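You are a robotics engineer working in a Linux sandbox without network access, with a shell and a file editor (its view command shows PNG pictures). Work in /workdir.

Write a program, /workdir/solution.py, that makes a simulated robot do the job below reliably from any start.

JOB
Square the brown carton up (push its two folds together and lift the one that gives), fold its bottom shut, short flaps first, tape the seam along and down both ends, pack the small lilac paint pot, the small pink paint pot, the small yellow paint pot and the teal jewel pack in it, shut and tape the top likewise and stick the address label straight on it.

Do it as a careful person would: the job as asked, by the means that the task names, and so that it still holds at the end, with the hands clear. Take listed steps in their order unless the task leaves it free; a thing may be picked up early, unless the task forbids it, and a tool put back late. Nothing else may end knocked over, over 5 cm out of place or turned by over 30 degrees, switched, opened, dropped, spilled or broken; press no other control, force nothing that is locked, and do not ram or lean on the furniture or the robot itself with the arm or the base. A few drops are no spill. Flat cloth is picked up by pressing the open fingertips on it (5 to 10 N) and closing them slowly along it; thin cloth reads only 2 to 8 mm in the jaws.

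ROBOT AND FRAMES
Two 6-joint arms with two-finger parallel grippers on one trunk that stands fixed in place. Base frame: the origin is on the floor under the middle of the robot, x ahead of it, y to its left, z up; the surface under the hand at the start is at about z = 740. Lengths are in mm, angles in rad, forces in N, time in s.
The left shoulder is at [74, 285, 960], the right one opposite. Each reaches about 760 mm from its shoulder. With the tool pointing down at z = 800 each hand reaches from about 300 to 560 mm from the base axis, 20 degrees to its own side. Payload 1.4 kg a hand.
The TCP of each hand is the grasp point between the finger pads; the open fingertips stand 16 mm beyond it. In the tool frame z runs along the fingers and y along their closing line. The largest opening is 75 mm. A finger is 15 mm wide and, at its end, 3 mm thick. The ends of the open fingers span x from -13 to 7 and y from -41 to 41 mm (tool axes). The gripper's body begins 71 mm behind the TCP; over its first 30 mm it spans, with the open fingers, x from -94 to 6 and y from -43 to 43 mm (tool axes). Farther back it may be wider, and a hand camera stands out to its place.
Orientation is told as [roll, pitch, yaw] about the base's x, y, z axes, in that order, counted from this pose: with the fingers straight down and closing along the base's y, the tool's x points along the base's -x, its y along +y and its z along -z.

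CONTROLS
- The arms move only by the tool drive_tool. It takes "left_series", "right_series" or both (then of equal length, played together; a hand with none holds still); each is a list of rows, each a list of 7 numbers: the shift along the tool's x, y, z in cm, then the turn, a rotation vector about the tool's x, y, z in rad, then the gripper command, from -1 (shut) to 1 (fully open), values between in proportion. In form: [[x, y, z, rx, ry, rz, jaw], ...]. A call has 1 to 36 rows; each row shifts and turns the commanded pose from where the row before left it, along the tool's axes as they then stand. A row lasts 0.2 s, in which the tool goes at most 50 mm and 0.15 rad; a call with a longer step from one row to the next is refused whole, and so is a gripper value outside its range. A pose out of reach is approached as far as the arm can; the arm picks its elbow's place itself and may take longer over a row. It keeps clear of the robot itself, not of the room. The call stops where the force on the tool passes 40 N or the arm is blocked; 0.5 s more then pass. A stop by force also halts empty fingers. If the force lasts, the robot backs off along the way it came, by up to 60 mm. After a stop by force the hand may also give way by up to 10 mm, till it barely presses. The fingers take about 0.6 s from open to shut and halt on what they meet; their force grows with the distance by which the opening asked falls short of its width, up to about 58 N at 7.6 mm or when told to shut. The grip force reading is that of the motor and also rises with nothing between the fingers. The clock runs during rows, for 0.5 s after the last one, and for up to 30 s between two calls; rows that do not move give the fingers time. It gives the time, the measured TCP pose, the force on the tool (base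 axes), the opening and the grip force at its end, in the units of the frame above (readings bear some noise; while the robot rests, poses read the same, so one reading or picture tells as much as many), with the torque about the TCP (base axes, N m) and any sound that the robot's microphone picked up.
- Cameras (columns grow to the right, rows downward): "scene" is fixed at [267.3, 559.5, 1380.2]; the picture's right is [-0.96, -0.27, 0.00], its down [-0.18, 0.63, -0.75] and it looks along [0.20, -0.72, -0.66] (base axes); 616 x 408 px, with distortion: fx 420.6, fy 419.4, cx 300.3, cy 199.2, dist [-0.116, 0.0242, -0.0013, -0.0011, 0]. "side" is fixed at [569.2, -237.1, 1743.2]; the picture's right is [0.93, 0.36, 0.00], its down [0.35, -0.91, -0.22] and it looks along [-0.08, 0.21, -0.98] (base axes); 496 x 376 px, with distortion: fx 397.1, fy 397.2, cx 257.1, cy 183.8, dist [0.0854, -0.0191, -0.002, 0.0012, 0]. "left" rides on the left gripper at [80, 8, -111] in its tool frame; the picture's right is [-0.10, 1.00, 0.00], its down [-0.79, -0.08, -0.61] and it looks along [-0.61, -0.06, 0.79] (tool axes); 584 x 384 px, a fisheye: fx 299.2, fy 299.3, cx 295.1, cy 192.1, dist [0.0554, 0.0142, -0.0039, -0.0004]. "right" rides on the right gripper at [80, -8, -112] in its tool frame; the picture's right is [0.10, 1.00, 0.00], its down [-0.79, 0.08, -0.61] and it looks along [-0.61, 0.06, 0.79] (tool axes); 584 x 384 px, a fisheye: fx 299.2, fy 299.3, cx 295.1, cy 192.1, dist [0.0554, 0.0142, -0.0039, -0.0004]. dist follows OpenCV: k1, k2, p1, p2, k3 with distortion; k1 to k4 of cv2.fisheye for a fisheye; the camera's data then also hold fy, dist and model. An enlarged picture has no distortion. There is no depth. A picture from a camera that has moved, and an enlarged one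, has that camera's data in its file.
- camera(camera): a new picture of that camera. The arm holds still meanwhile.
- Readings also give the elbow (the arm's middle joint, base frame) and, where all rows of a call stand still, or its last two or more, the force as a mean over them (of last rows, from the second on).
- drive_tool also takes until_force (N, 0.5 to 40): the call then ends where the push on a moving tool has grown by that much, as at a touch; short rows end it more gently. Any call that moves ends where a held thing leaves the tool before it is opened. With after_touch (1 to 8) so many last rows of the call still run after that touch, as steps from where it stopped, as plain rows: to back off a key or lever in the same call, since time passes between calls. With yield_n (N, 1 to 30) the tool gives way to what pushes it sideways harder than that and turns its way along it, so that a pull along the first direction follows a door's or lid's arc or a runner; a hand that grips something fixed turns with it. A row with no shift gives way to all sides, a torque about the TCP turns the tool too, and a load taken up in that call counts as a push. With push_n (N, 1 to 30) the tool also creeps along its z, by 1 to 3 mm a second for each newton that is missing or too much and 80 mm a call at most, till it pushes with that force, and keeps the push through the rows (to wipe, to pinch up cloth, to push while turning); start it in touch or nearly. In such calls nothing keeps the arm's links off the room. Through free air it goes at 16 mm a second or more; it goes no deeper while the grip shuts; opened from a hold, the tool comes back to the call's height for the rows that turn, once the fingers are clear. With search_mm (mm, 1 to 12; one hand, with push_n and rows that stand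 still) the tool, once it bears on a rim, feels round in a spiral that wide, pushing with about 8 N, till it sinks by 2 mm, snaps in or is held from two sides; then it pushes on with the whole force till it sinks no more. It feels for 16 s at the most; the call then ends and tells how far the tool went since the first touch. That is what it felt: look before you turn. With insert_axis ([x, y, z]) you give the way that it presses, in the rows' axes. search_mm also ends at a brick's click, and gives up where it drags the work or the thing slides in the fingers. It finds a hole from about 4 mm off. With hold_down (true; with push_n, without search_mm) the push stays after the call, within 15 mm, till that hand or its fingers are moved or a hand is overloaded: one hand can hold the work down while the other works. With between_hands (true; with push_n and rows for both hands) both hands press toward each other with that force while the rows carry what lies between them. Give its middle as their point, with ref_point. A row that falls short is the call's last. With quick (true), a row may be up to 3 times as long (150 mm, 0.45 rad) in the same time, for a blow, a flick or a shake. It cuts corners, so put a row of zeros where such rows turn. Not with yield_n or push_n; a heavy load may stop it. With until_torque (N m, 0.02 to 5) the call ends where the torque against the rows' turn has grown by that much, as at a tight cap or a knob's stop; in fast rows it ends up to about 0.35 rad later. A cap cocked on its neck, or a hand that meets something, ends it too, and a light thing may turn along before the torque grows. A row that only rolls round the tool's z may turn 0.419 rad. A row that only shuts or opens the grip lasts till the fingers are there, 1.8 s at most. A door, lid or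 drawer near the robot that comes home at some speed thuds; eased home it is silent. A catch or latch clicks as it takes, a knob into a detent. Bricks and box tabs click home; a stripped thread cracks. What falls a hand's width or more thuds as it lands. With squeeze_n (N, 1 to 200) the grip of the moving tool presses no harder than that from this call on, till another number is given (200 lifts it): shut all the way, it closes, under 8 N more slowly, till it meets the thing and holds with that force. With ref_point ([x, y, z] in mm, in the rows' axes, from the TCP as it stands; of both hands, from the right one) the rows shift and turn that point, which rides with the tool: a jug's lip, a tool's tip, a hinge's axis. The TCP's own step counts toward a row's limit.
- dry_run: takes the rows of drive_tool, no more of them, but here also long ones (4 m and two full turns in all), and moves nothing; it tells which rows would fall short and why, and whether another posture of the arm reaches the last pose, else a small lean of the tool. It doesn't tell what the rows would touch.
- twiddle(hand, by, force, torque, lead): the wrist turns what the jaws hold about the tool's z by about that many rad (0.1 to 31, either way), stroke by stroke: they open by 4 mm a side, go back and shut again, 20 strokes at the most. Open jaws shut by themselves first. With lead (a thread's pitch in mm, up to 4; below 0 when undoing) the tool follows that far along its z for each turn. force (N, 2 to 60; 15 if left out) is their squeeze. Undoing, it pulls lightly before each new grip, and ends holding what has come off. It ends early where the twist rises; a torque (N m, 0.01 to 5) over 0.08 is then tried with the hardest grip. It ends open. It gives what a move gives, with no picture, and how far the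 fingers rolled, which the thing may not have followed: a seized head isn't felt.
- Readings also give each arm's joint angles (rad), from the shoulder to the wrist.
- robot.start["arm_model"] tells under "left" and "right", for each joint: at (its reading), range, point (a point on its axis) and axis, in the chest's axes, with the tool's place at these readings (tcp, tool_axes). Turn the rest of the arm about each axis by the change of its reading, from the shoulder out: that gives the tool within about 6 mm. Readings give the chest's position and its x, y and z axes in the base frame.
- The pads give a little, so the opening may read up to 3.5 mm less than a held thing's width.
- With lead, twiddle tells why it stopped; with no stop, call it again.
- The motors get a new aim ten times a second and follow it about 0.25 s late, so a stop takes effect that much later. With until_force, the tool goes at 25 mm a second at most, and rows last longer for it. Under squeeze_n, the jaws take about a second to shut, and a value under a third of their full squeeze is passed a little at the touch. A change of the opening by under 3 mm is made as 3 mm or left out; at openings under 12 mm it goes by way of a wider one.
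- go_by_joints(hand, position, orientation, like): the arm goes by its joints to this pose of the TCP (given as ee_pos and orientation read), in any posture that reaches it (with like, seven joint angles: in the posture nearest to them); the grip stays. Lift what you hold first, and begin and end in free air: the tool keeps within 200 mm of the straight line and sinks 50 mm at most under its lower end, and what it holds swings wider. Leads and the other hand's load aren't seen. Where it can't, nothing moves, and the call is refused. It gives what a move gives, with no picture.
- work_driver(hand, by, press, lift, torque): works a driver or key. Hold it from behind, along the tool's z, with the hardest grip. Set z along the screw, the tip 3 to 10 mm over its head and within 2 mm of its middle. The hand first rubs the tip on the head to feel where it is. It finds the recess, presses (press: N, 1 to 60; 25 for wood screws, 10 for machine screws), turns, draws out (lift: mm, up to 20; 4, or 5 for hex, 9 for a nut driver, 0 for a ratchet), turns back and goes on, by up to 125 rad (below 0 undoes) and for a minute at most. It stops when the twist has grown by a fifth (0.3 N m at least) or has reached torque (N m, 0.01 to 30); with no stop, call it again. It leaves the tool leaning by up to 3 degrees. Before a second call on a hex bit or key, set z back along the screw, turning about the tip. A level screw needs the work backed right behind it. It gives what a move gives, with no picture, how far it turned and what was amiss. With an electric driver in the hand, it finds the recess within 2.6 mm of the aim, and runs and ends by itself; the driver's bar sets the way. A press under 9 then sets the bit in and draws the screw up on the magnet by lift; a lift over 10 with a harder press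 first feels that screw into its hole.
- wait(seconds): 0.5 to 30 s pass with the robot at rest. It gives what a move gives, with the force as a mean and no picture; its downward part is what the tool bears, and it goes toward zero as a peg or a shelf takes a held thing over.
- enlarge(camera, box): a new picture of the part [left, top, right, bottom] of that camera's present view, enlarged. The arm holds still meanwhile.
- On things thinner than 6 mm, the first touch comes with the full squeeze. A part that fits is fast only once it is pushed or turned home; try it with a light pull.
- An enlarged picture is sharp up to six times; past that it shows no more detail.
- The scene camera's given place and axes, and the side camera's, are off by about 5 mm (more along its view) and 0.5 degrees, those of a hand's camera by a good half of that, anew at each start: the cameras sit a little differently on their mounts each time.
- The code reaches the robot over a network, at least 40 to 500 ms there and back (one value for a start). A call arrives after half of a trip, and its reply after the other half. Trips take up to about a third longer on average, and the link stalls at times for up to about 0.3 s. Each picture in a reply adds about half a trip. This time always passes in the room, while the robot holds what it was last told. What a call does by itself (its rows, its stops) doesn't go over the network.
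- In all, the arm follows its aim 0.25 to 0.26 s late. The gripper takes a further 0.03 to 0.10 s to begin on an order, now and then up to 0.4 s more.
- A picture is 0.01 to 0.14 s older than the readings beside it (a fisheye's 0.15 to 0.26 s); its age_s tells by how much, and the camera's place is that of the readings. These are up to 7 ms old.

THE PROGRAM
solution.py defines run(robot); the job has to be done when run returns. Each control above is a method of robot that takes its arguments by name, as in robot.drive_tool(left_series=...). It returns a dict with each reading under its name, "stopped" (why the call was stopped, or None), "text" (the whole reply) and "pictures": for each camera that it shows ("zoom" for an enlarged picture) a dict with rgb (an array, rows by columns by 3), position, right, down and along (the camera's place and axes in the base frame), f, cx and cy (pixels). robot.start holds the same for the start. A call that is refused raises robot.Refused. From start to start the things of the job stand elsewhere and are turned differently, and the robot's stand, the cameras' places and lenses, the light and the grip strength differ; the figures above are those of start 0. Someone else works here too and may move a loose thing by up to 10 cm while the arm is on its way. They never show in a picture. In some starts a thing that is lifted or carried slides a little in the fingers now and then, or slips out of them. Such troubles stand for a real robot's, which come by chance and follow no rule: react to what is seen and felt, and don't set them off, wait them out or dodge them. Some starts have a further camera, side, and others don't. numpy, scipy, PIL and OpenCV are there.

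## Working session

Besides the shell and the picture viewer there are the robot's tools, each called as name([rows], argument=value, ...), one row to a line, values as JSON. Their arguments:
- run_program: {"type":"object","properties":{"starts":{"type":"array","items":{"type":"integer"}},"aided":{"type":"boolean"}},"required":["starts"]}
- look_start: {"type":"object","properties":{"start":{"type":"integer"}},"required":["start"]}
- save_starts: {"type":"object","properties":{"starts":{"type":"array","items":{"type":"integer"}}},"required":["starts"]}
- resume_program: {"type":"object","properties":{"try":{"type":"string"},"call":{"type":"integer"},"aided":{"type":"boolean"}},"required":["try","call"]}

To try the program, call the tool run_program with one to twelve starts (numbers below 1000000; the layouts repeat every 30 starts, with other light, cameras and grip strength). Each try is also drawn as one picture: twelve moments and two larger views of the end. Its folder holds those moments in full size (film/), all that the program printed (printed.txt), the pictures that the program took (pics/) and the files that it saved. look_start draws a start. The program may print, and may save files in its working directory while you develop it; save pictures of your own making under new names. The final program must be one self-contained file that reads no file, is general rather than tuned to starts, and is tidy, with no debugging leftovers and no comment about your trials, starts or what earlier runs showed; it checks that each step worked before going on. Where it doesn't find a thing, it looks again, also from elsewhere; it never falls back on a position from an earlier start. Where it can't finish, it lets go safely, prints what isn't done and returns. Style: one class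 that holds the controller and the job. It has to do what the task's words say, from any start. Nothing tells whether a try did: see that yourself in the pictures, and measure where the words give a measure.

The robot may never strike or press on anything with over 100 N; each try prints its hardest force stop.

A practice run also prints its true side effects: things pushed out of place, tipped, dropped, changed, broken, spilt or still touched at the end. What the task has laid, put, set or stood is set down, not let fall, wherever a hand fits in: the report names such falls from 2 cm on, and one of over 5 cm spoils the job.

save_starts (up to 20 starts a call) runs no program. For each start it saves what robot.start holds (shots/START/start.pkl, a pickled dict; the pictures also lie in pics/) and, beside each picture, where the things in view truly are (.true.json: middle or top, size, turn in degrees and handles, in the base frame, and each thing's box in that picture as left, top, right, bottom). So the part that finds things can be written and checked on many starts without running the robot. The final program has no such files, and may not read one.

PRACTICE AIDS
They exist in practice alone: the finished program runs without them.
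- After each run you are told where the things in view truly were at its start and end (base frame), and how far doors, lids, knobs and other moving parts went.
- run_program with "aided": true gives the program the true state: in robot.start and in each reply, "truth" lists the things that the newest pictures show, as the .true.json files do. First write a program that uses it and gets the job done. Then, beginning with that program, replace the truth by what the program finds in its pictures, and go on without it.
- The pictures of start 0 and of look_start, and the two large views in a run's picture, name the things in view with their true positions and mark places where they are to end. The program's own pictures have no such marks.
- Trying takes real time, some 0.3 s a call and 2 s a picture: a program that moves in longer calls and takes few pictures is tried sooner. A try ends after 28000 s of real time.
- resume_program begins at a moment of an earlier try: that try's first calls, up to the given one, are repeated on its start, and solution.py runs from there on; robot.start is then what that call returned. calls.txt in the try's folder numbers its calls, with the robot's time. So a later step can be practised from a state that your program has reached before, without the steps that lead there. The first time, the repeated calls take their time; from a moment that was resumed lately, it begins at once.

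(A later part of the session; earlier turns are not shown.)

```bash
cd /workdir && ls && wc -l src/*.py && cat build.sh && cat dev/tail.py
```

```text
__pycache__
build.sh
dev
log.txt
pics
runs
shots
solution.py
src
start0
v
x
   267 src/a_math.py
    74 src/b_const.py
   300 src/b_see.py
   252 src/c_motion.py
   190 src/d_calib.py
   121 src/e_find.py
   103 src/f_plan.py
   138 src/g_goods.py
   135 src/h_erect.py
   124 src/i_fold.py
   239 src/j_tape.py
   101 src/k_pack.py
    66 src/l_label.py
  2110 total
#!/bin/bash
# build.sh [experiment.py] : solution.py = src/* (+ dev tail + experiment); dev/S.py = importable copy
cd /workdir
cat src/[a-y]_*.py dev/tail.py > dev/S.py
if [ -n "$1" ]; then cat dev/S.py "$1" > solution.py; else cat src/[a-z]_*.py > solution.py; fi
python3 -m py_compile solution.py


# ================================================================ DEV ONLY
import pickle, re, sys, os, time, traceback
np.set_printoptions(precision=1, suppress=True, linewidth=170)
LOG = open('log.txt', 'a')
def log(*a): print(*a, file=LOG, flush=True)
class Dev(Packer):
    n = 0; T = {}; verbose = False
    def call(s, control, **k):
        r = super().call(control, **k); s.n += 1
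        s.T = dict(s.T, **{t['name']: t for t in r.get('truth', [])}); s.fresh = {t['name']: t for t in r.get('truth', [])}
        if 'left_ee_pos' in r:
            notes = [l for l in r['text'].split('\n') if l.strip() and not re.match(r'(t:|left_|right_|chest|left joints|right joints|pictures|hardest|stops so)', l)]
            if notes or r['stopped']: log(f'#{s.n} note:', repr(r['stopped']), *notes)
        return r
    def move(s, left=None, right=None, **k):
        st = super().move(left, right, **k)
        if s.verbose: s.report(*[h for h, w in zip(HANDS, (left, right)) if w is not None])
        return st
    def look(s, name):
        v = super().look(name); os.makedirs('views', exist_ok=True); keep(f'views/{s.n:03d}_{name}', (v, s.fresh)); return v
    def report(s, *hands):
        for h in hands:
            p, R = s.pose(h); log(f'#{s.n}', h[0], 'at', p, 'err', p - s.goal[h].p, 'rot', np.degrees(rot_vector(R @ s.goal[h].R.T)), 'F', vec(s.reply.get(h + '_mean force', s.reply[h + '_ft_force'])), 'w', s.width(h))
    def save(s, name=''):
        d = {k: v for k, v in s.__dict__.items() if k not in ('robot', 'reply', 'spy', 'move')}
        pickle.dump(pack(d), open(f'st_{s.n}.pkl', 'wb')); log('== saved', name, 'at call', s.n, 't', s.reply['t']); print('saved', name, s.n)
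    def restore(s, run, n): s.__dict__.update(unpack(pickle.load(open(f'/workdir/runs/{run}/st_{n}.pkl', 'rb'))))
    def bl(s, *a):
        T = getattr(s, 'fresh', {}); o = ''
        for n, t in sorted(T.items(), key=lambda x: x[0].split()[::-1]):
            if 'now' in t and abs(t['now']) > 1.5 and not (n.endswith('wall') and abs(t['now'] - 90) < 3): o += ' ' + ''.join(w[0] for w in n.split()[2:]).rstrip('f') + '=%d' % t['now']
        t = T.get('brown carton inside'); c = T.get('brown carton')
        log(f'#{s.n}', *a, 'T:', o, t and (t['top'], t['yaw']), c and c.get('tilt'))
def pack(x):
    if isinstance(x, tuple) and hasattr(x, '_fields'): return ('__nt__', type(x).__name__, [pack(v) for v in x])
    if isinstance(x, dict): return {k: pack(v) for k, v in x.items()}
    if isinstance(x, (list, tuple)): return type(x)(pack(v) for v in x)
    return x
def unpack(x):
    if isinstance(x, tuple) and len(x) == 3 and isinstance(x[0], str) and x[0] == '__nt__': return globals()[x[1]](*[unpack(v) for v in x[2]])
    if isinstance(x, dict): return {k: unpack(v) for k, v in x.items()}
    if isinstance(x, (list, tuple)): return type(x)(unpack(v) for v in x)
    return x
def keep(name, x): pickle.dump(pack(x), open(name + '.pkl', 'wb'))
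def fetch(f): return unpack(pickle.load(open(f, 'rb')))
def resume(robot, run=None, n=0):
    s = Dev.__new__(Dev); s.robot = robot; s.reply = robot.start
    s.contact = dict.fromkeys(HANDS, 10 * UP); s.cargo = dict.fromkeys(HANDS); s.things = {}
    if run: s.restore(run, n); return s
    shots, s.mount, s.T, s.fixed = fetch('/workdir/runs/040_start24/shots.pkl'); s.error, s.clear = fetch('/workdir/v/err24.pkl')
    s.command, s.bias, s.load, s.n = {}, {}, dict.fromkeys(HANDS), n; s.goal = {h: Way(jaw=robot.start[h + '_width']) for h in HANDS}
    for h in HANDS:
        s.call('go_by_joints', hand=h, position=s.reply[h + '_ee_pos'], orientation=s.reply[h + '_orientation'])
    for h in HANDS: s.adopt(h)
    return s
def zoom(s, name, P, w=80):
    v = s.__dict__.setdefault('fx', {}).get(name) if name in s.fixed else None
    if v is None: v = s.fx[name] = s.look(name)
    hh, ww = v.rgb.shape[:2]; u, t = project(v, P); u = np.clip(u, w, ww - w); t = np.clip(t, w * hh / ww, hh - w * hh / ww)
    return s.call('enlarge', camera=name, box=[int(u - w), int(t - w * hh / ww), int(u + w), int(t + w * hh / ww)])['pictures']['zoom']
def boxT(s):
    t = s.T.get('brown carton inside'); return vec(t['top']), t['yaw']
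def marg(h, ways): return min(inverse(h, w[0], w[1])[1] for w in ways)
def peek(s, hand, P, d, az, tilt, roll=0):
    "hand pose whose camera has P a little above its picture centre, d away"
    R = aim(az, tilt, roll); o, A = s.mount[hand]
    return Way(vec(P) - R @ (A @ unit(vec(0, -.3, 1))) * d - R @ o, R, OPEN)
def ortho(v, o, G, x0, x1, y0, y1, z, k=.5):
    "plane z of frame (o,G); x to the right, y up; ticks every 10/50"
    im = lookup(v.rgb, project(v, grid(o + G @ vec(x0, y1, z), G[:, 0] * k, -G[:, 1] * k, (x1 - x0) / k, (y1 - y0) / k)), cv2.INTER_CUBIC).copy()
    for x in range(-(-x0 // 10) * 10, x1, 10):
        for y in range(-(-y0 // 10) * 10, y1, 10):
            cv2.circle(im, (int((x - x0) / k), int((y1 - y) / k)), 1 if x % 50 == 0 and y % 50 == 0 else 0, (255, 255, 0), -1)
        if x % 50 == 0: cv2.putText(im, str(x), (int((x - x0) / k) - 8, 10), 0, .33, (255, 255, 255))
    for y in range(-(-y0 // 50) * 50, y1, 50): cv2.putText(im, str(y), (0, int((y1 - y) / k) + 3), 0, .33, (255, 255, 255))
    return im
def show(ims, cols=2, name='a'):
    h, w = max(i.shape[0] for i in ims), max(i.shape[1] for i in ims); W = np.zeros((h * -(-len(ims) // cols), w * cols, 3), np.uint8)
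    for k, i in enumerate(ims): W[k // cols * h:k // cols * h + i.shape[0], k % cols * w:k % cols * w + i.shape[1]] = i if i.ndim == 3 else i[..., None]
    cv2.imwrite(f'/workdir/v/{name}.png', W[:, :, ::-1])
def truth_of(T, name):
    try:
        if name == 'tape gun':
            t = T['red tape gun']; return vec(t['centre']) + turn('z', t['yaw']) @ vec(141.5, -50, 0), t['yaw']
        if name == 'label': t = T['address label']; return vec(t['centre']), t['yaw'] + 90
        if name == 'blank': t = T['brown carton']; return vec(t['centre']), t['yaw'] + 180
        if name == 'carton': t = T['brown carton inside']; return vec(t['top']), t['yaw']
        t = [v for k, v in T.items() if k.endswith(name.replace(' pot', ' paint pot'))][0]; return vec(t['centre']), t['yaw']
    except Exception: return None
def brief(a):
    if isinstance(a, Place): return '(%.0f %.0f %.0f°)' % (*a.at[:2], a.yaw)
    if isinstance(a, (float, np.floating)): return '%.0f' % a
    return str(a) if isinstance(a, (str, int)) else None
def traced(name):
    f = getattr(Packer, name)
    def g(s, *a, **k):
        s.depth = getattr(s, 'depth', 0) + 1; log(f'#{s.n} t{s.reply["t"]:.0f}', '>' * s.depth, name, *filter(None, map(brief, a)))
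        try: r = f(s, *a, **k)
        finally: s.depth -= 1
        if name == 'choose_station': log('    station', brief(r[0]), round(r[1]))
        return r
    setattr(Dev, name, g)
def _note(s, name, p):
    if p.doubt is not None and sys._getframe(1).f_code.co_name in ('locate', 'approach', 'seek', 'map_table'):
        t = truth_of(getattr(s, 'fresh', {}), name)
        log(f'#{s.n}   saw', name, brief(p), vec(p.shape).round() if len(p.shape) else '', 'm%.2f' % p.match, *(('err', (p.at - t[0])[:2], '%.1f°' % wrap(p.yaw - t[1], 180) * ('pot' not in name)) if t else ()))
        if name in ('blank', 'carton'): s.bl()
    return Packer.note(s, name, p)
Dev.note = _note
def _follow(s, plan, leg, hands=HANDS, **k):
    st = Packer.follow(s, plan, leg, hands, **k)
    if s.verbose is not None: log(f'#{s.n}   leg', leg, *[f'{h[0]} err {(s.pose(h)[0] - s.goal[h].p).round()} F {vec(s.reply[h + "_ft_force"]).round()} w{s.width(h):.0f}' for h in plan if h in hands], st or '')
    if getattr(s, 'spy', None): s.spy()
    return st
Dev.follow = _follow
for _n in ('choose_station relocate take convey seek inspect slide_blank open_blank tip_up swing_gun grasp_gun bring fold_shorts fold_longs fetch_gun regrip_gun lay_gun tape tape_seam flip pack put_in stick_label peel return_gun close').split():
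    if hasattr(Packer, _n): traced(_n)
def attempt(s, *steps):
    for step in steps:
        name, *a = step if isinstance(step, tuple) else (step,)
        try: getattr(s, name)(*a); s.depth = 0; s.save(name)
        except Exception as e:
            log(traceback.format_exc()[-900:]); print('FAILED', name, repr(e)); return False
    return True
def started(robot):
    s = Dev(robot); s.begin(); shots = s.survey(); s.swing_to(**PARK); keep('shots', (shots, s.mount, s.T, s.fixed))
    s.calibrate(shots); s.map_table(shots); s.gun_home = s.places['tape gun']; s.save('mapped'); return s
def again(robot):
    "resume from the newest state saved on this start at this moment"
    import glob
    start = re.search(r'_start(\d+)', os.getcwd()).group(1)
    for f in sorted(glob.glob(f'/workdir/runs/*_start{start}/log.txt'), reverse=True):
        for n, t in re.findall(r'== saved .* at call (\d+) t ([\d.]+)', open(f).read()):
            if -.15 < robot.start['t'] - float(t) < 6:
                s = resume(robot, f.split('/')[-2], int(n)); [s.__dict__.setdefault(k, v) for k, v in dict(heard='', packed={}, gun_grip=(HANDLE, aim(180, 0)), gun_home=s.places.get('tape gun')).items()]; s.depth = 0; log('resumed', f, n)
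                return s
    raise RuntimeError(f'no state at t {robot.start["t"]}')
def steps(s):
    return [('erect', s.erect), ('shorts1', s.fold_shorts), ('longs1', lambda: s.fold_longs([s.taping(), s.turning()], 50) or 1 / 0), ('tape1', s.tape), ('flip', s.flip), ('pack', s.pack),
            ('shorts2', s.fold_shorts), ('longs2', lambda: s.fold_longs([s.taping(), s.labelling()], 0) or 1 / 0), ('tape2', s.tape), ('label', s.stick_label), ('home', s.return_gun)]
def carry_on(s, first, last='home'):
    todo = steps(s); names = [n for n, _ in todo]
    for name, f in todo[names.index(first):names.index(last) + 1]:
        try: f(); s.depth = 0; s.save(name)
        except Exception as e:
            log(''.join(traceback.format_exception(e)[-5:])[-900:]); print('FAILED', name, repr(e)); return False
    return True
def spying(s):
    def spy():
        f = [x.name for x in traceback.extract_stack()]
        if not {'take', 'relocate', 'slide_blank'} & set(f): s.call('camera', camera='side' if 'side' in s.fixed and {'tape_seam', 'put_in'} & set(f) else 'scene'); s.bl()
    s.spy = spy
def _feel(s):
    Packer.feel_gun(s); t = s.fresh.get('red tape gun'); (p, R), (g, A) = s.pose('left'), s.gun_grip
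    log(f'#{s.n}   grip', g, 'turned', np.degrees(rot_vector(A @ aim(180, 0).T)), *(('centre err', (p + R @ A.T @ (vec(-141.5, 50, 769) - g) - vec(t['centre']))) if t else ()))
Dev.feel_gun = _feel
def rolling_log(s):
    "log the roller in the true carton's frame after each move of the left hand while it tapes"
    def move(left=None, right=None, **k):
        st = Dev.move(s, left, right, **k); f = [x.name for x in traceback.extract_stack()]
        if left is not None and 'tape_seam' in f and 'approach' not in f and 'travel' not in f:
            if getattr(s, 'zooming', 0): zoom(s, s.zooming, s.pose('left')[0] + s.pose('left')[1] @ s.contact['left'], 50)
            p, R = s.pose('left'); c, yaw = boxT(s); G = turn('z', s.places['carton'].yaw + wrap(yaw - s.places['carton'].yaw, 180)); top = s.places['carton'].shape[0] + 1.7
            A = G.T @ R @ s.gun_grip[1].T
            log(f'#{s.n}     roller', (p + R @ s.contact['left'] - vec(c[0], c[1], top)) @ G, 'lag', s.roller_lag(), 'lean %.0f axis' % math.degrees(math.atan2(-A[0, 0], -A[2, 0])), np.degrees(A[[0, 2], 2]), 'F', (vec(s.reply['left_ft_force']) @ G).round())
        return st
    s.move = move
```

```bash
cd /workdir && cat src/b_const.py src/c_motion.py
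```

```text
# ---------------------------------------------------------------- hands and things

GOODS = ('lilac pot', 'pink pot', 'yellow pot', 'jewel pack')
OPEN = 75.0
FINGERTIPS = vec([7, -38.5, 15.3], [7, 38.5, 15.3])     # as a hand camera sees the open ones
TIP_CORNERS = vec([(x, y, 16) for x in (-4, 7) for y in (-2.5, 2.5)])
CHEST = block(np.zeros(3), np.eye(3), (-200, -440, 780), (168, 440, 865))
SHOULDER = {h: block(BASE[h], np.eye(3), (-52, -52, -100), (52, 52, 70)) for h in HANDS}
PARK = {h: Way(vec(215, 385 * SIDE[h], 1020), aim(0, 12)) for h in HANDS}
SURVEY = {
    'left': [[.43, .52, 1.35, .71, 2.29, -.28], [.65, -.37, 2.29, .6, 2.1, -1.39],
             [.18, .41, 2.66, -1.34, 1.64, -1.84], [-.17, -.12, 1.73, 1.08, 1.18, .99],
             [.74, -.3, 2.6, .19, 2.13, 1.3], [-.15, .57, 2.24, -.96, .66, 1.5],
             [-.41, -.43, 2.53, .67, .66, -.94], [-.28, .81, 1.29, .96, .31, -.84]],
    'right': [[-.17, .23, 2.06, .7, .53, .36], [.07, .01, 2.75, -.88, .53, 1.69],
              [.59, -.4, 2.08, .74, 1.48, 1.54], [0, 1, .95, 1.09, .37, .18],
              [-.43, -.14, 2.86, -.68, .49, -1.89], [.83, -.01, 2.78, -.66, 2.13, -1.55],
              [-.12, -.2, 1.81, 1.11, 1.12, -1.8], [.4, .47, 1.1, .95, 1.68, -.52]]}
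# Spread of the errors: shift and turn of a fixed camera or an arm's base; for an arm also its
# joint offsets and the shift and turn of its camera.
HAND_SPREAD = vec([6] * 3 + [.008, .008, .002] + [.015] * 3 + [.04] * 3 + [3] * 3 + [.005] * 3)
FIXED_SPREAD = vec([7] * 3 + [.009] * 3)


WORK = vec(400, 20)                                     # where both arms work best
STILL = np.zeros(3)
SLACK = 8                                               # by which the blank slides up to the left fingertip
AMPLE = 14                                              # mm of room that are enough for any move


def tip_at(point, R, force=STILL, jaw=0):
    return Way(vec(point) - 16 * R[:, 2], R, jaw, vec(force))


def touch(point, R, toward, force=STILL, jaw=0):
    """The way whose fingertip bears on a face at the point, coming at it along toward."""
    weight = np.exp(TIP_CORNERS @ (toward @ R) / 1.5)
    return Way(vec(point) - R @ (weight @ TIP_CORNERS / weight.sum()), R, jaw, vec(force))


def shifted(way, shift, **changes):
    return way._replace(p=way.p + shift, **changes)


def carried(place, ways):
    """Ways given in a thing's frame, in the base frame."""
    G = turn('z', place.yaw)
    return [way._replace(p=place.at + G @ way.p, R=G @ way.R, force=G @ way.force) for way in ways]


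def towed(way, start, end, drag=0):
    """Ways that take a hand along with a thing from one place to another, in the frame of the first."""
    shift, swing = (end.at - start.at) @ turn('z', start.yaw), end.yaw - start.yaw
    ways = [carried(Place(shift * share, swing * share), [way])[0] for share in np.linspace(0, 1, 5)]
    return [w._replace(force=w.force + drag * unit(ways[-1].p - way.p + 1e-6)) for w in ways]


def hinged(inward, angle):
    """For a flap folded inward by an angle: the direction from its hinge to its edge, and that of folding on."""
    sin, cos = math.sin(deg(angle)), math.cos(deg(angle))
    return inward * sin + UP * cos, inward * cos - UP * sin


def beside(R, out):
    """Whether a shut hand with its fingertip on a wall keeps clear of that wall."""
    spheres = gripper(0)
    points = (spheres[:, :3] - 16 * UP) @ R.T
    return (points @ out - spheres[:, 3] + 7 > .12 * norm(points)).all()


class Trouble(Exception):
    """A step cannot be done."""


class Packer:
    """The controller and the job."""

    def __init__(self, robot):
        self.robot = robot
        self.reply = robot.start
        self.fixed = [name for name in robot.start['pictures'] if name not in HANDS]
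        self.error = {name: np.zeros(18 if name in HANDS else 6) for name in (*HANDS, *self.fixed)}
        self.mount, self.clear, self.command, self.goal, self.bias = {}, {}, {}, {}, {}
        self.load = dict.fromkeys(HANDS)
        self.contact = dict.fromkeys(HANDS, 10 * UP)
        self.cargo = dict.fromkeys(HANDS)
        self.places, self.things, self.packed, self.heard = {}, {}, {}, ''
        self.gun_grip = HANDLE, aim(180, 0)
        for hand in HANDS:
            p, R = self.reading(hand)
            view = make_view(hand, robot.start['pictures'][hand])
            self.mount[hand] = (view.at - p) @ R, R.T @ view.R
            self.goal[hand] = Way(jaw=OPEN)
            self.adopt(hand)

    # ------------------------------------------------------------ motion

    def call(self, control, **arguments):
        reply = getattr(self.robot, control)(**arguments)
        if 'left_ee_pos' in reply:
            self.reply = reply
            self.heard += ''.join(line for line in reply['text'].splitlines() if line.startswith('heard'))
        return reply

    def reading(self, hand):
        angles = Rotation.from_euler('xyz', self.reply[hand + '_orientation'])
        return vec(self.reply[hand + '_ee_pos']), angles.as_matrix() @ FINGERS_DOWN

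    def width(self, hand):
        return self.reply[hand + '_width']

    def joints(self, hand):
        """The joints as read, and the torques that they bear."""
        q = inverse(hand, *self.reading(hand))[0]
        beyond = inverse(hand, *self.command[hand])[0] - q
        return q, own_weight(chain(hand, q)) + GAIN * (beyond - np.clip(beyond, -FRICTION, FRICTION) * .7)

    @staticmethod
    def deviation(error, torque):
        """True joint angles less those read."""
        return error[6:12] - FLEX * torque - PLAY * np.tanh(torque / GAIN / .01)

    def true_pose(self, hand, joints, error):
        p, R = chain(hand, joints[0] + self.deviation(error, joints[1]))[:2]
        return BASE[hand] + error[:3] + rot(error[3:6]) @ (p - BASE[hand]), rot(error[3:6]) @ R

    def pose(self, hand):
        return self.true_pose(hand, self.joints(hand), self.error[hand])

    def solve(self, hand, pose):
        """The true joint angles for a pose, and their margin."""
        shift, tilt = self.error[hand][:3], rot(self.error[hand][3:6])
        return inverse(hand, BASE[hand] + (pose[0] - BASE[hand] - shift) @ tilt, tilt.T @ pose[1])

    def adopt(self, hand, known=True):
        """Take the place where a hand stands as its goal; unless it is known to be so, command it first."""
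        self.command[hand] = self.reading(hand)
        if not known:
            with contextlib.suppress(self.robot.Refused):
                self.call('go_by_joints', hand=hand, position=self.reply[hand + '_ee_pos'],
                          orientation=self.reply[hand + '_orientation'])
        self.bias[hand] = np.zeros(6)
        self.goal[hand] = Way(*self.pose(hand), self.goal[hand].jaw, np.zeros(3))

    def order(self, hand, q, bias, force):
        """The pose to command so that the arm truly stands at q while it exerts the force."""
        c = chain(hand, q)
        torque = joint_torque(c, c.p + c.R @ self.contact[hand], force)
        if self.load[hand]:
            weight, centre = self.load[hand]
            torque = torque + joint_torque(c, c.p + c.R @ centre, weight * UP)
        q = q + bias + torque / GAIN - self.deviation(self.error[hand], own_weight(c) + torque)
        return chain(hand, np.clip(q, Q_MIN + .004, Q_MAX - .004))[:2]

    @staticmethod
    def between(hand, a, b, count, by_joints=False):
        """So many even steps from pose a to pose b."""
        shares = np.arange(1, count + 1) / count
        if by_joints:
            qa, qb = inverse(hand, *a[:2])[0], inverse(hand, *b[:2])[0]
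            return [chain(hand, qa + (qb - qa) * s)[:2] for s in shares[:-1]] + [tuple(b[:2])]
        w = rot_vector(a[1].T @ b[1])
        return [(a[0] + (b[0] - a[0]) * s, a[1] @ rot(w * s)) for s in shares]

    @staticmethod
    def stride(a, b, step, swing):
        return max(norm(b[0] - a[0]) / step, norm(rot_vector(a[1].T @ b[1])) / swing)

    def move(self, left=None, right=None, step=25, swing=.1, by_joints=False, hold=0, **options):
        """Lead the hands together through their waypoints; returns why they stopped, if they did."""
        routes = {h: w if isinstance(w, list) else [w] for h, w in zip(HANDS, (left, right)) if w is not None}
        paths = {h: [self.goal[h]] for h in routes}
        for i in range(max(map(len, routes.values()))):
            ends = {h: Way(*(old if new is None else new
                             for new, old in zip(Way(*route[min(i, len(route) - 1)]), paths[h][-1])))
                    for h, route in routes.items()}
            count = max(1, *(math.ceil(norm(ends[h].force - paths[h][-1].force) / 3) for h in routes))
            while True:
                legs = {h: self.between(h, paths[h][-1], ends[h], count, by_joints) for h in routes}
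                excess = max(self.stride(a, b, step, swing)
                             for h in routes for a, b in zip([paths[h][-1]] + legs[h], legs[h]))
                if excess <= 1.001:
                    break
                count = max(count + 1, int(count * excess))
            for h in routes:
                forces = np.linspace(paths[h][-1].force, ends[h].force, count + 1)[1:]
                paths[h] += [Way(*pose, ends[h].jaw, force) for pose, force in zip(legs[h], forces)]
        plans = {}
        for h, path in paths.items():
            path += [path[-1]] * hold
            solved = [self.solve(h, way) for way in path]
            if min(margin for _, margin in solved[1:]) < min(solved[0][1], 0) - .06:
                raise Trouble(f'a pose is out of the {h} arm\'s reach')
            bias, plans[h] = self.bias[h], []
            for (before, _), (q, _), way in zip(solved, solved[1:], path[1:]):
                bias = np.clip(bias + 4 * (q - before), np.minimum(bias, -FRICTION), np.maximum(bias, FRICTION))
                plans[h].append((self.order(h, q, bias, way.force), way, bias))
        return self.play(plans, **options)

    def play(self, plans, **options):
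        """Send planned commands as rows, in as many calls as they take."""
        rows, states = {h: [] for h in plans}, {h: [] for h in plans}
        now = dict(self.command)
        for steps in zip(*plans.values()):
            count = 1 + int(max(self.stride(now[h], step[0], 49, .147) for h, step in zip(plans, steps)))
            for h, (command, way, bias) in zip(plans, steps):
                for pose in self.between(h, now[h], command, count):
                    p, R = now[h]
                    rows[h].append(np.r_[(pose[0] - p) @ R / 10, rot_vector(R.T @ pose[1]),
                                         np.clip(2 * way.jaw / OPEN - 1, -1, 1)].tolist())
                    states[h].append((pose, way, bias))
                    now[h] = pose
        for first in range(0, len(rows[h]), 36):
            reply = self.call('drive_tool', **{h + '_series': rows[h][first:first + 36] for h in plans}, **options)
            for h in plans:
                self.command[h], self.goal[h], self.bias[h] = states[h][first:first + 36][-1]
            known = 'commanded pose is now' in reply['text']
            if reply['stopped'] or known or 'out of reach' in reply['text']:
                for h in plans:
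                    self.adopt(h, known)
                return reply['stopped'] or 'ended early'
        return None

    def settle(self, *hands, tolerance=1.5, tries=2):
        """Work off what friction leaves between free hands and their goals."""
        for _ in range(tries):
            plans = {}
            for h in hands:
                way, pose = self.goal[h], self.pose(h)
                if self.stride(pose, way, tolerance, .012) > 1:
                    q, bias = self.solve(h, way)[0], self.bias[h]
                    lack = q - self.solve(h, pose)[0]
                    bias = bias + np.clip(3 * lack, np.minimum(-FRICTION - bias, lack), np.maximum(FRICTION - bias, lack))
                    bias = np.clip(bias, -4 * FRICTION, 4 * FRICTION)
                    plans[h] = [(self.order(h, q, bias, way.force), way, bias)] * 2
            if not plans:
                return
            self.play(plans)

    def swing_to(self, left=None, right=None, hold=0):
        return self.move(left, right, step=45, swing=.14, by_joints=True, hold=hold)

    def spheres(self, hand, c, way):
        return body(c, self.goal[hand].jaw if way.jaw is None else way.jaw, self.cargo[hand] if way.cargo is None else way.cargo)

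    def gaps(self, hand, q, way, ignore=()):
        """Room (mm) that a posture leaves to the table, the robot itself and each thing."""
        other, c = HANDS[hand == 'left'], chain(hand, q)
        own = self.spheres(hand, c, way)
        tips = 'table' in ignore and (own[:, :3] - c.p) @ c.R[:, 2] > -55
        gaps = [(own[:, 2] - own[:, 3] + 28 * tips).min() - TABLE, clearance(own, CHEST).min() + 5,
                clearance(own[:-11], SHOULDER[hand]).min() + 14]
        if other not in ignore:
            theirs = self.spheres(other, chain(other, self.solve(other, self.goal[other])[0]), Way())
            gaps.append((spatial.distance.cdist(own[:, :3], theirs[:, :3]) - own[:, 3:] - theirs[:, 3]).min())
        return np.r_[gaps, room(own, [b for name, blocks in self.things.items() if name not in ignore for b in blocks])]

    def ease(self, hand, ways, ignore=(), floor=-math.inf):
        """The least room that some poses leave, with 0.01 rad to a joint's limit counted as 1 mm.

        It is not worked out in full once it falls to the floor.
        """
        least, postures = math.inf, []
        for way in ways:
            q, margin = self.solve(hand, way)
            least = min(least, 100 * margin - 100 * (margin < 0))
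            postures.append(q)
            if least <= floor:
                return least
        for q, way in zip(postures, ways):
            least = min(least, self.gaps(hand, q, way, ignore).min())
            if least <= floor:
                break
        return least

    def route(self, hand, way):
        """Waypoints that lead a hand to a pose round everything known."""
        now = self.goal[hand]
        wide = Way(jaw=max(now.jaw, way.jaw or 0))
        start, end = self.solve(hand, now)[0], self.solve(hand, way)[0]
        need = np.minimum(22, np.minimum(self.gaps(hand, start, wide), self.gaps(hand, end, wide)) - 3)

        def free(a, b):
            count = 2 + int(abs((b - a) * vec(1, 1, 1, .6, .5, .4)).max() / .03)
            shares = (np.arange(count) * .618 + .5) % 1
            return all((self.gaps(hand, a + (b - a) * s, wide) >= need).all() for s in shares)

        def pose_of(q):
            return Way(*self.true_pose(hand, (q, np.zeros(6)), np.r_[self.error[hand][:6], np.zeros(6)]), way.jaw)

        if free(start, end):
            return [way]
        rng = np.random.default_rng(0)
        seen = [start], [end]
        for k in range(1500):
            middle = (start, end, (start + end) / 2)[k % 3]
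            q = np.clip(middle + rng.normal(size=6) * min(.15 + k / 300, .9) + vec(0, -.2, 0, 0, 0, 0), Q_MIN + .1, Q_MAX - .1)
            if (self.gaps(hand, q, wide) < need).any() or norm(self.solve(hand, pose_of(q))[0] - q) > .1:
                continue
            for side in (0, 1):
                if free(seen[side][0], q):
                    for mate in sorted(seen[1 - side], key=lambda m: norm(m - q) + norm(m - seen[1 - side][0]))[:4]:
                        if free(q, mate):
                            vias = (mate, q) if side else (q, mate)
                            return [pose_of(via) for via in vias if via is not start and via is not end] + [way]
                    seen[side].append(q)
        raise Trouble(f'the {hand} arm finds no way round the things on the table')

    def travel(self, hold=0, **ways):
        """Take one hand after the other to its pose, first the one whose pose is freer of the other arm."""
        for hand, way in sorted(ways.items(), key=lambda item: -self.gaps(item[0], self.solve(*item)[0], item[1])[3]):
            for _ in range(3):
                if not self.swing_to(**{hand: self.route(hand, way)}, hold=hold):
                    break
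            else:
                raise Trouble(f'the {hand} arm is held up on its way')

    def grip(self, hand, jaw, **options):
        return self.move(**{hand: Way(jaw=jaw)}, hold=4, **options)

    def begin(self):
        """Make the commanded poses known, then clear the table's view."""
        for h in HANDS:
            self.adopt(h, False)
        self.swing_to(**PARK)
```

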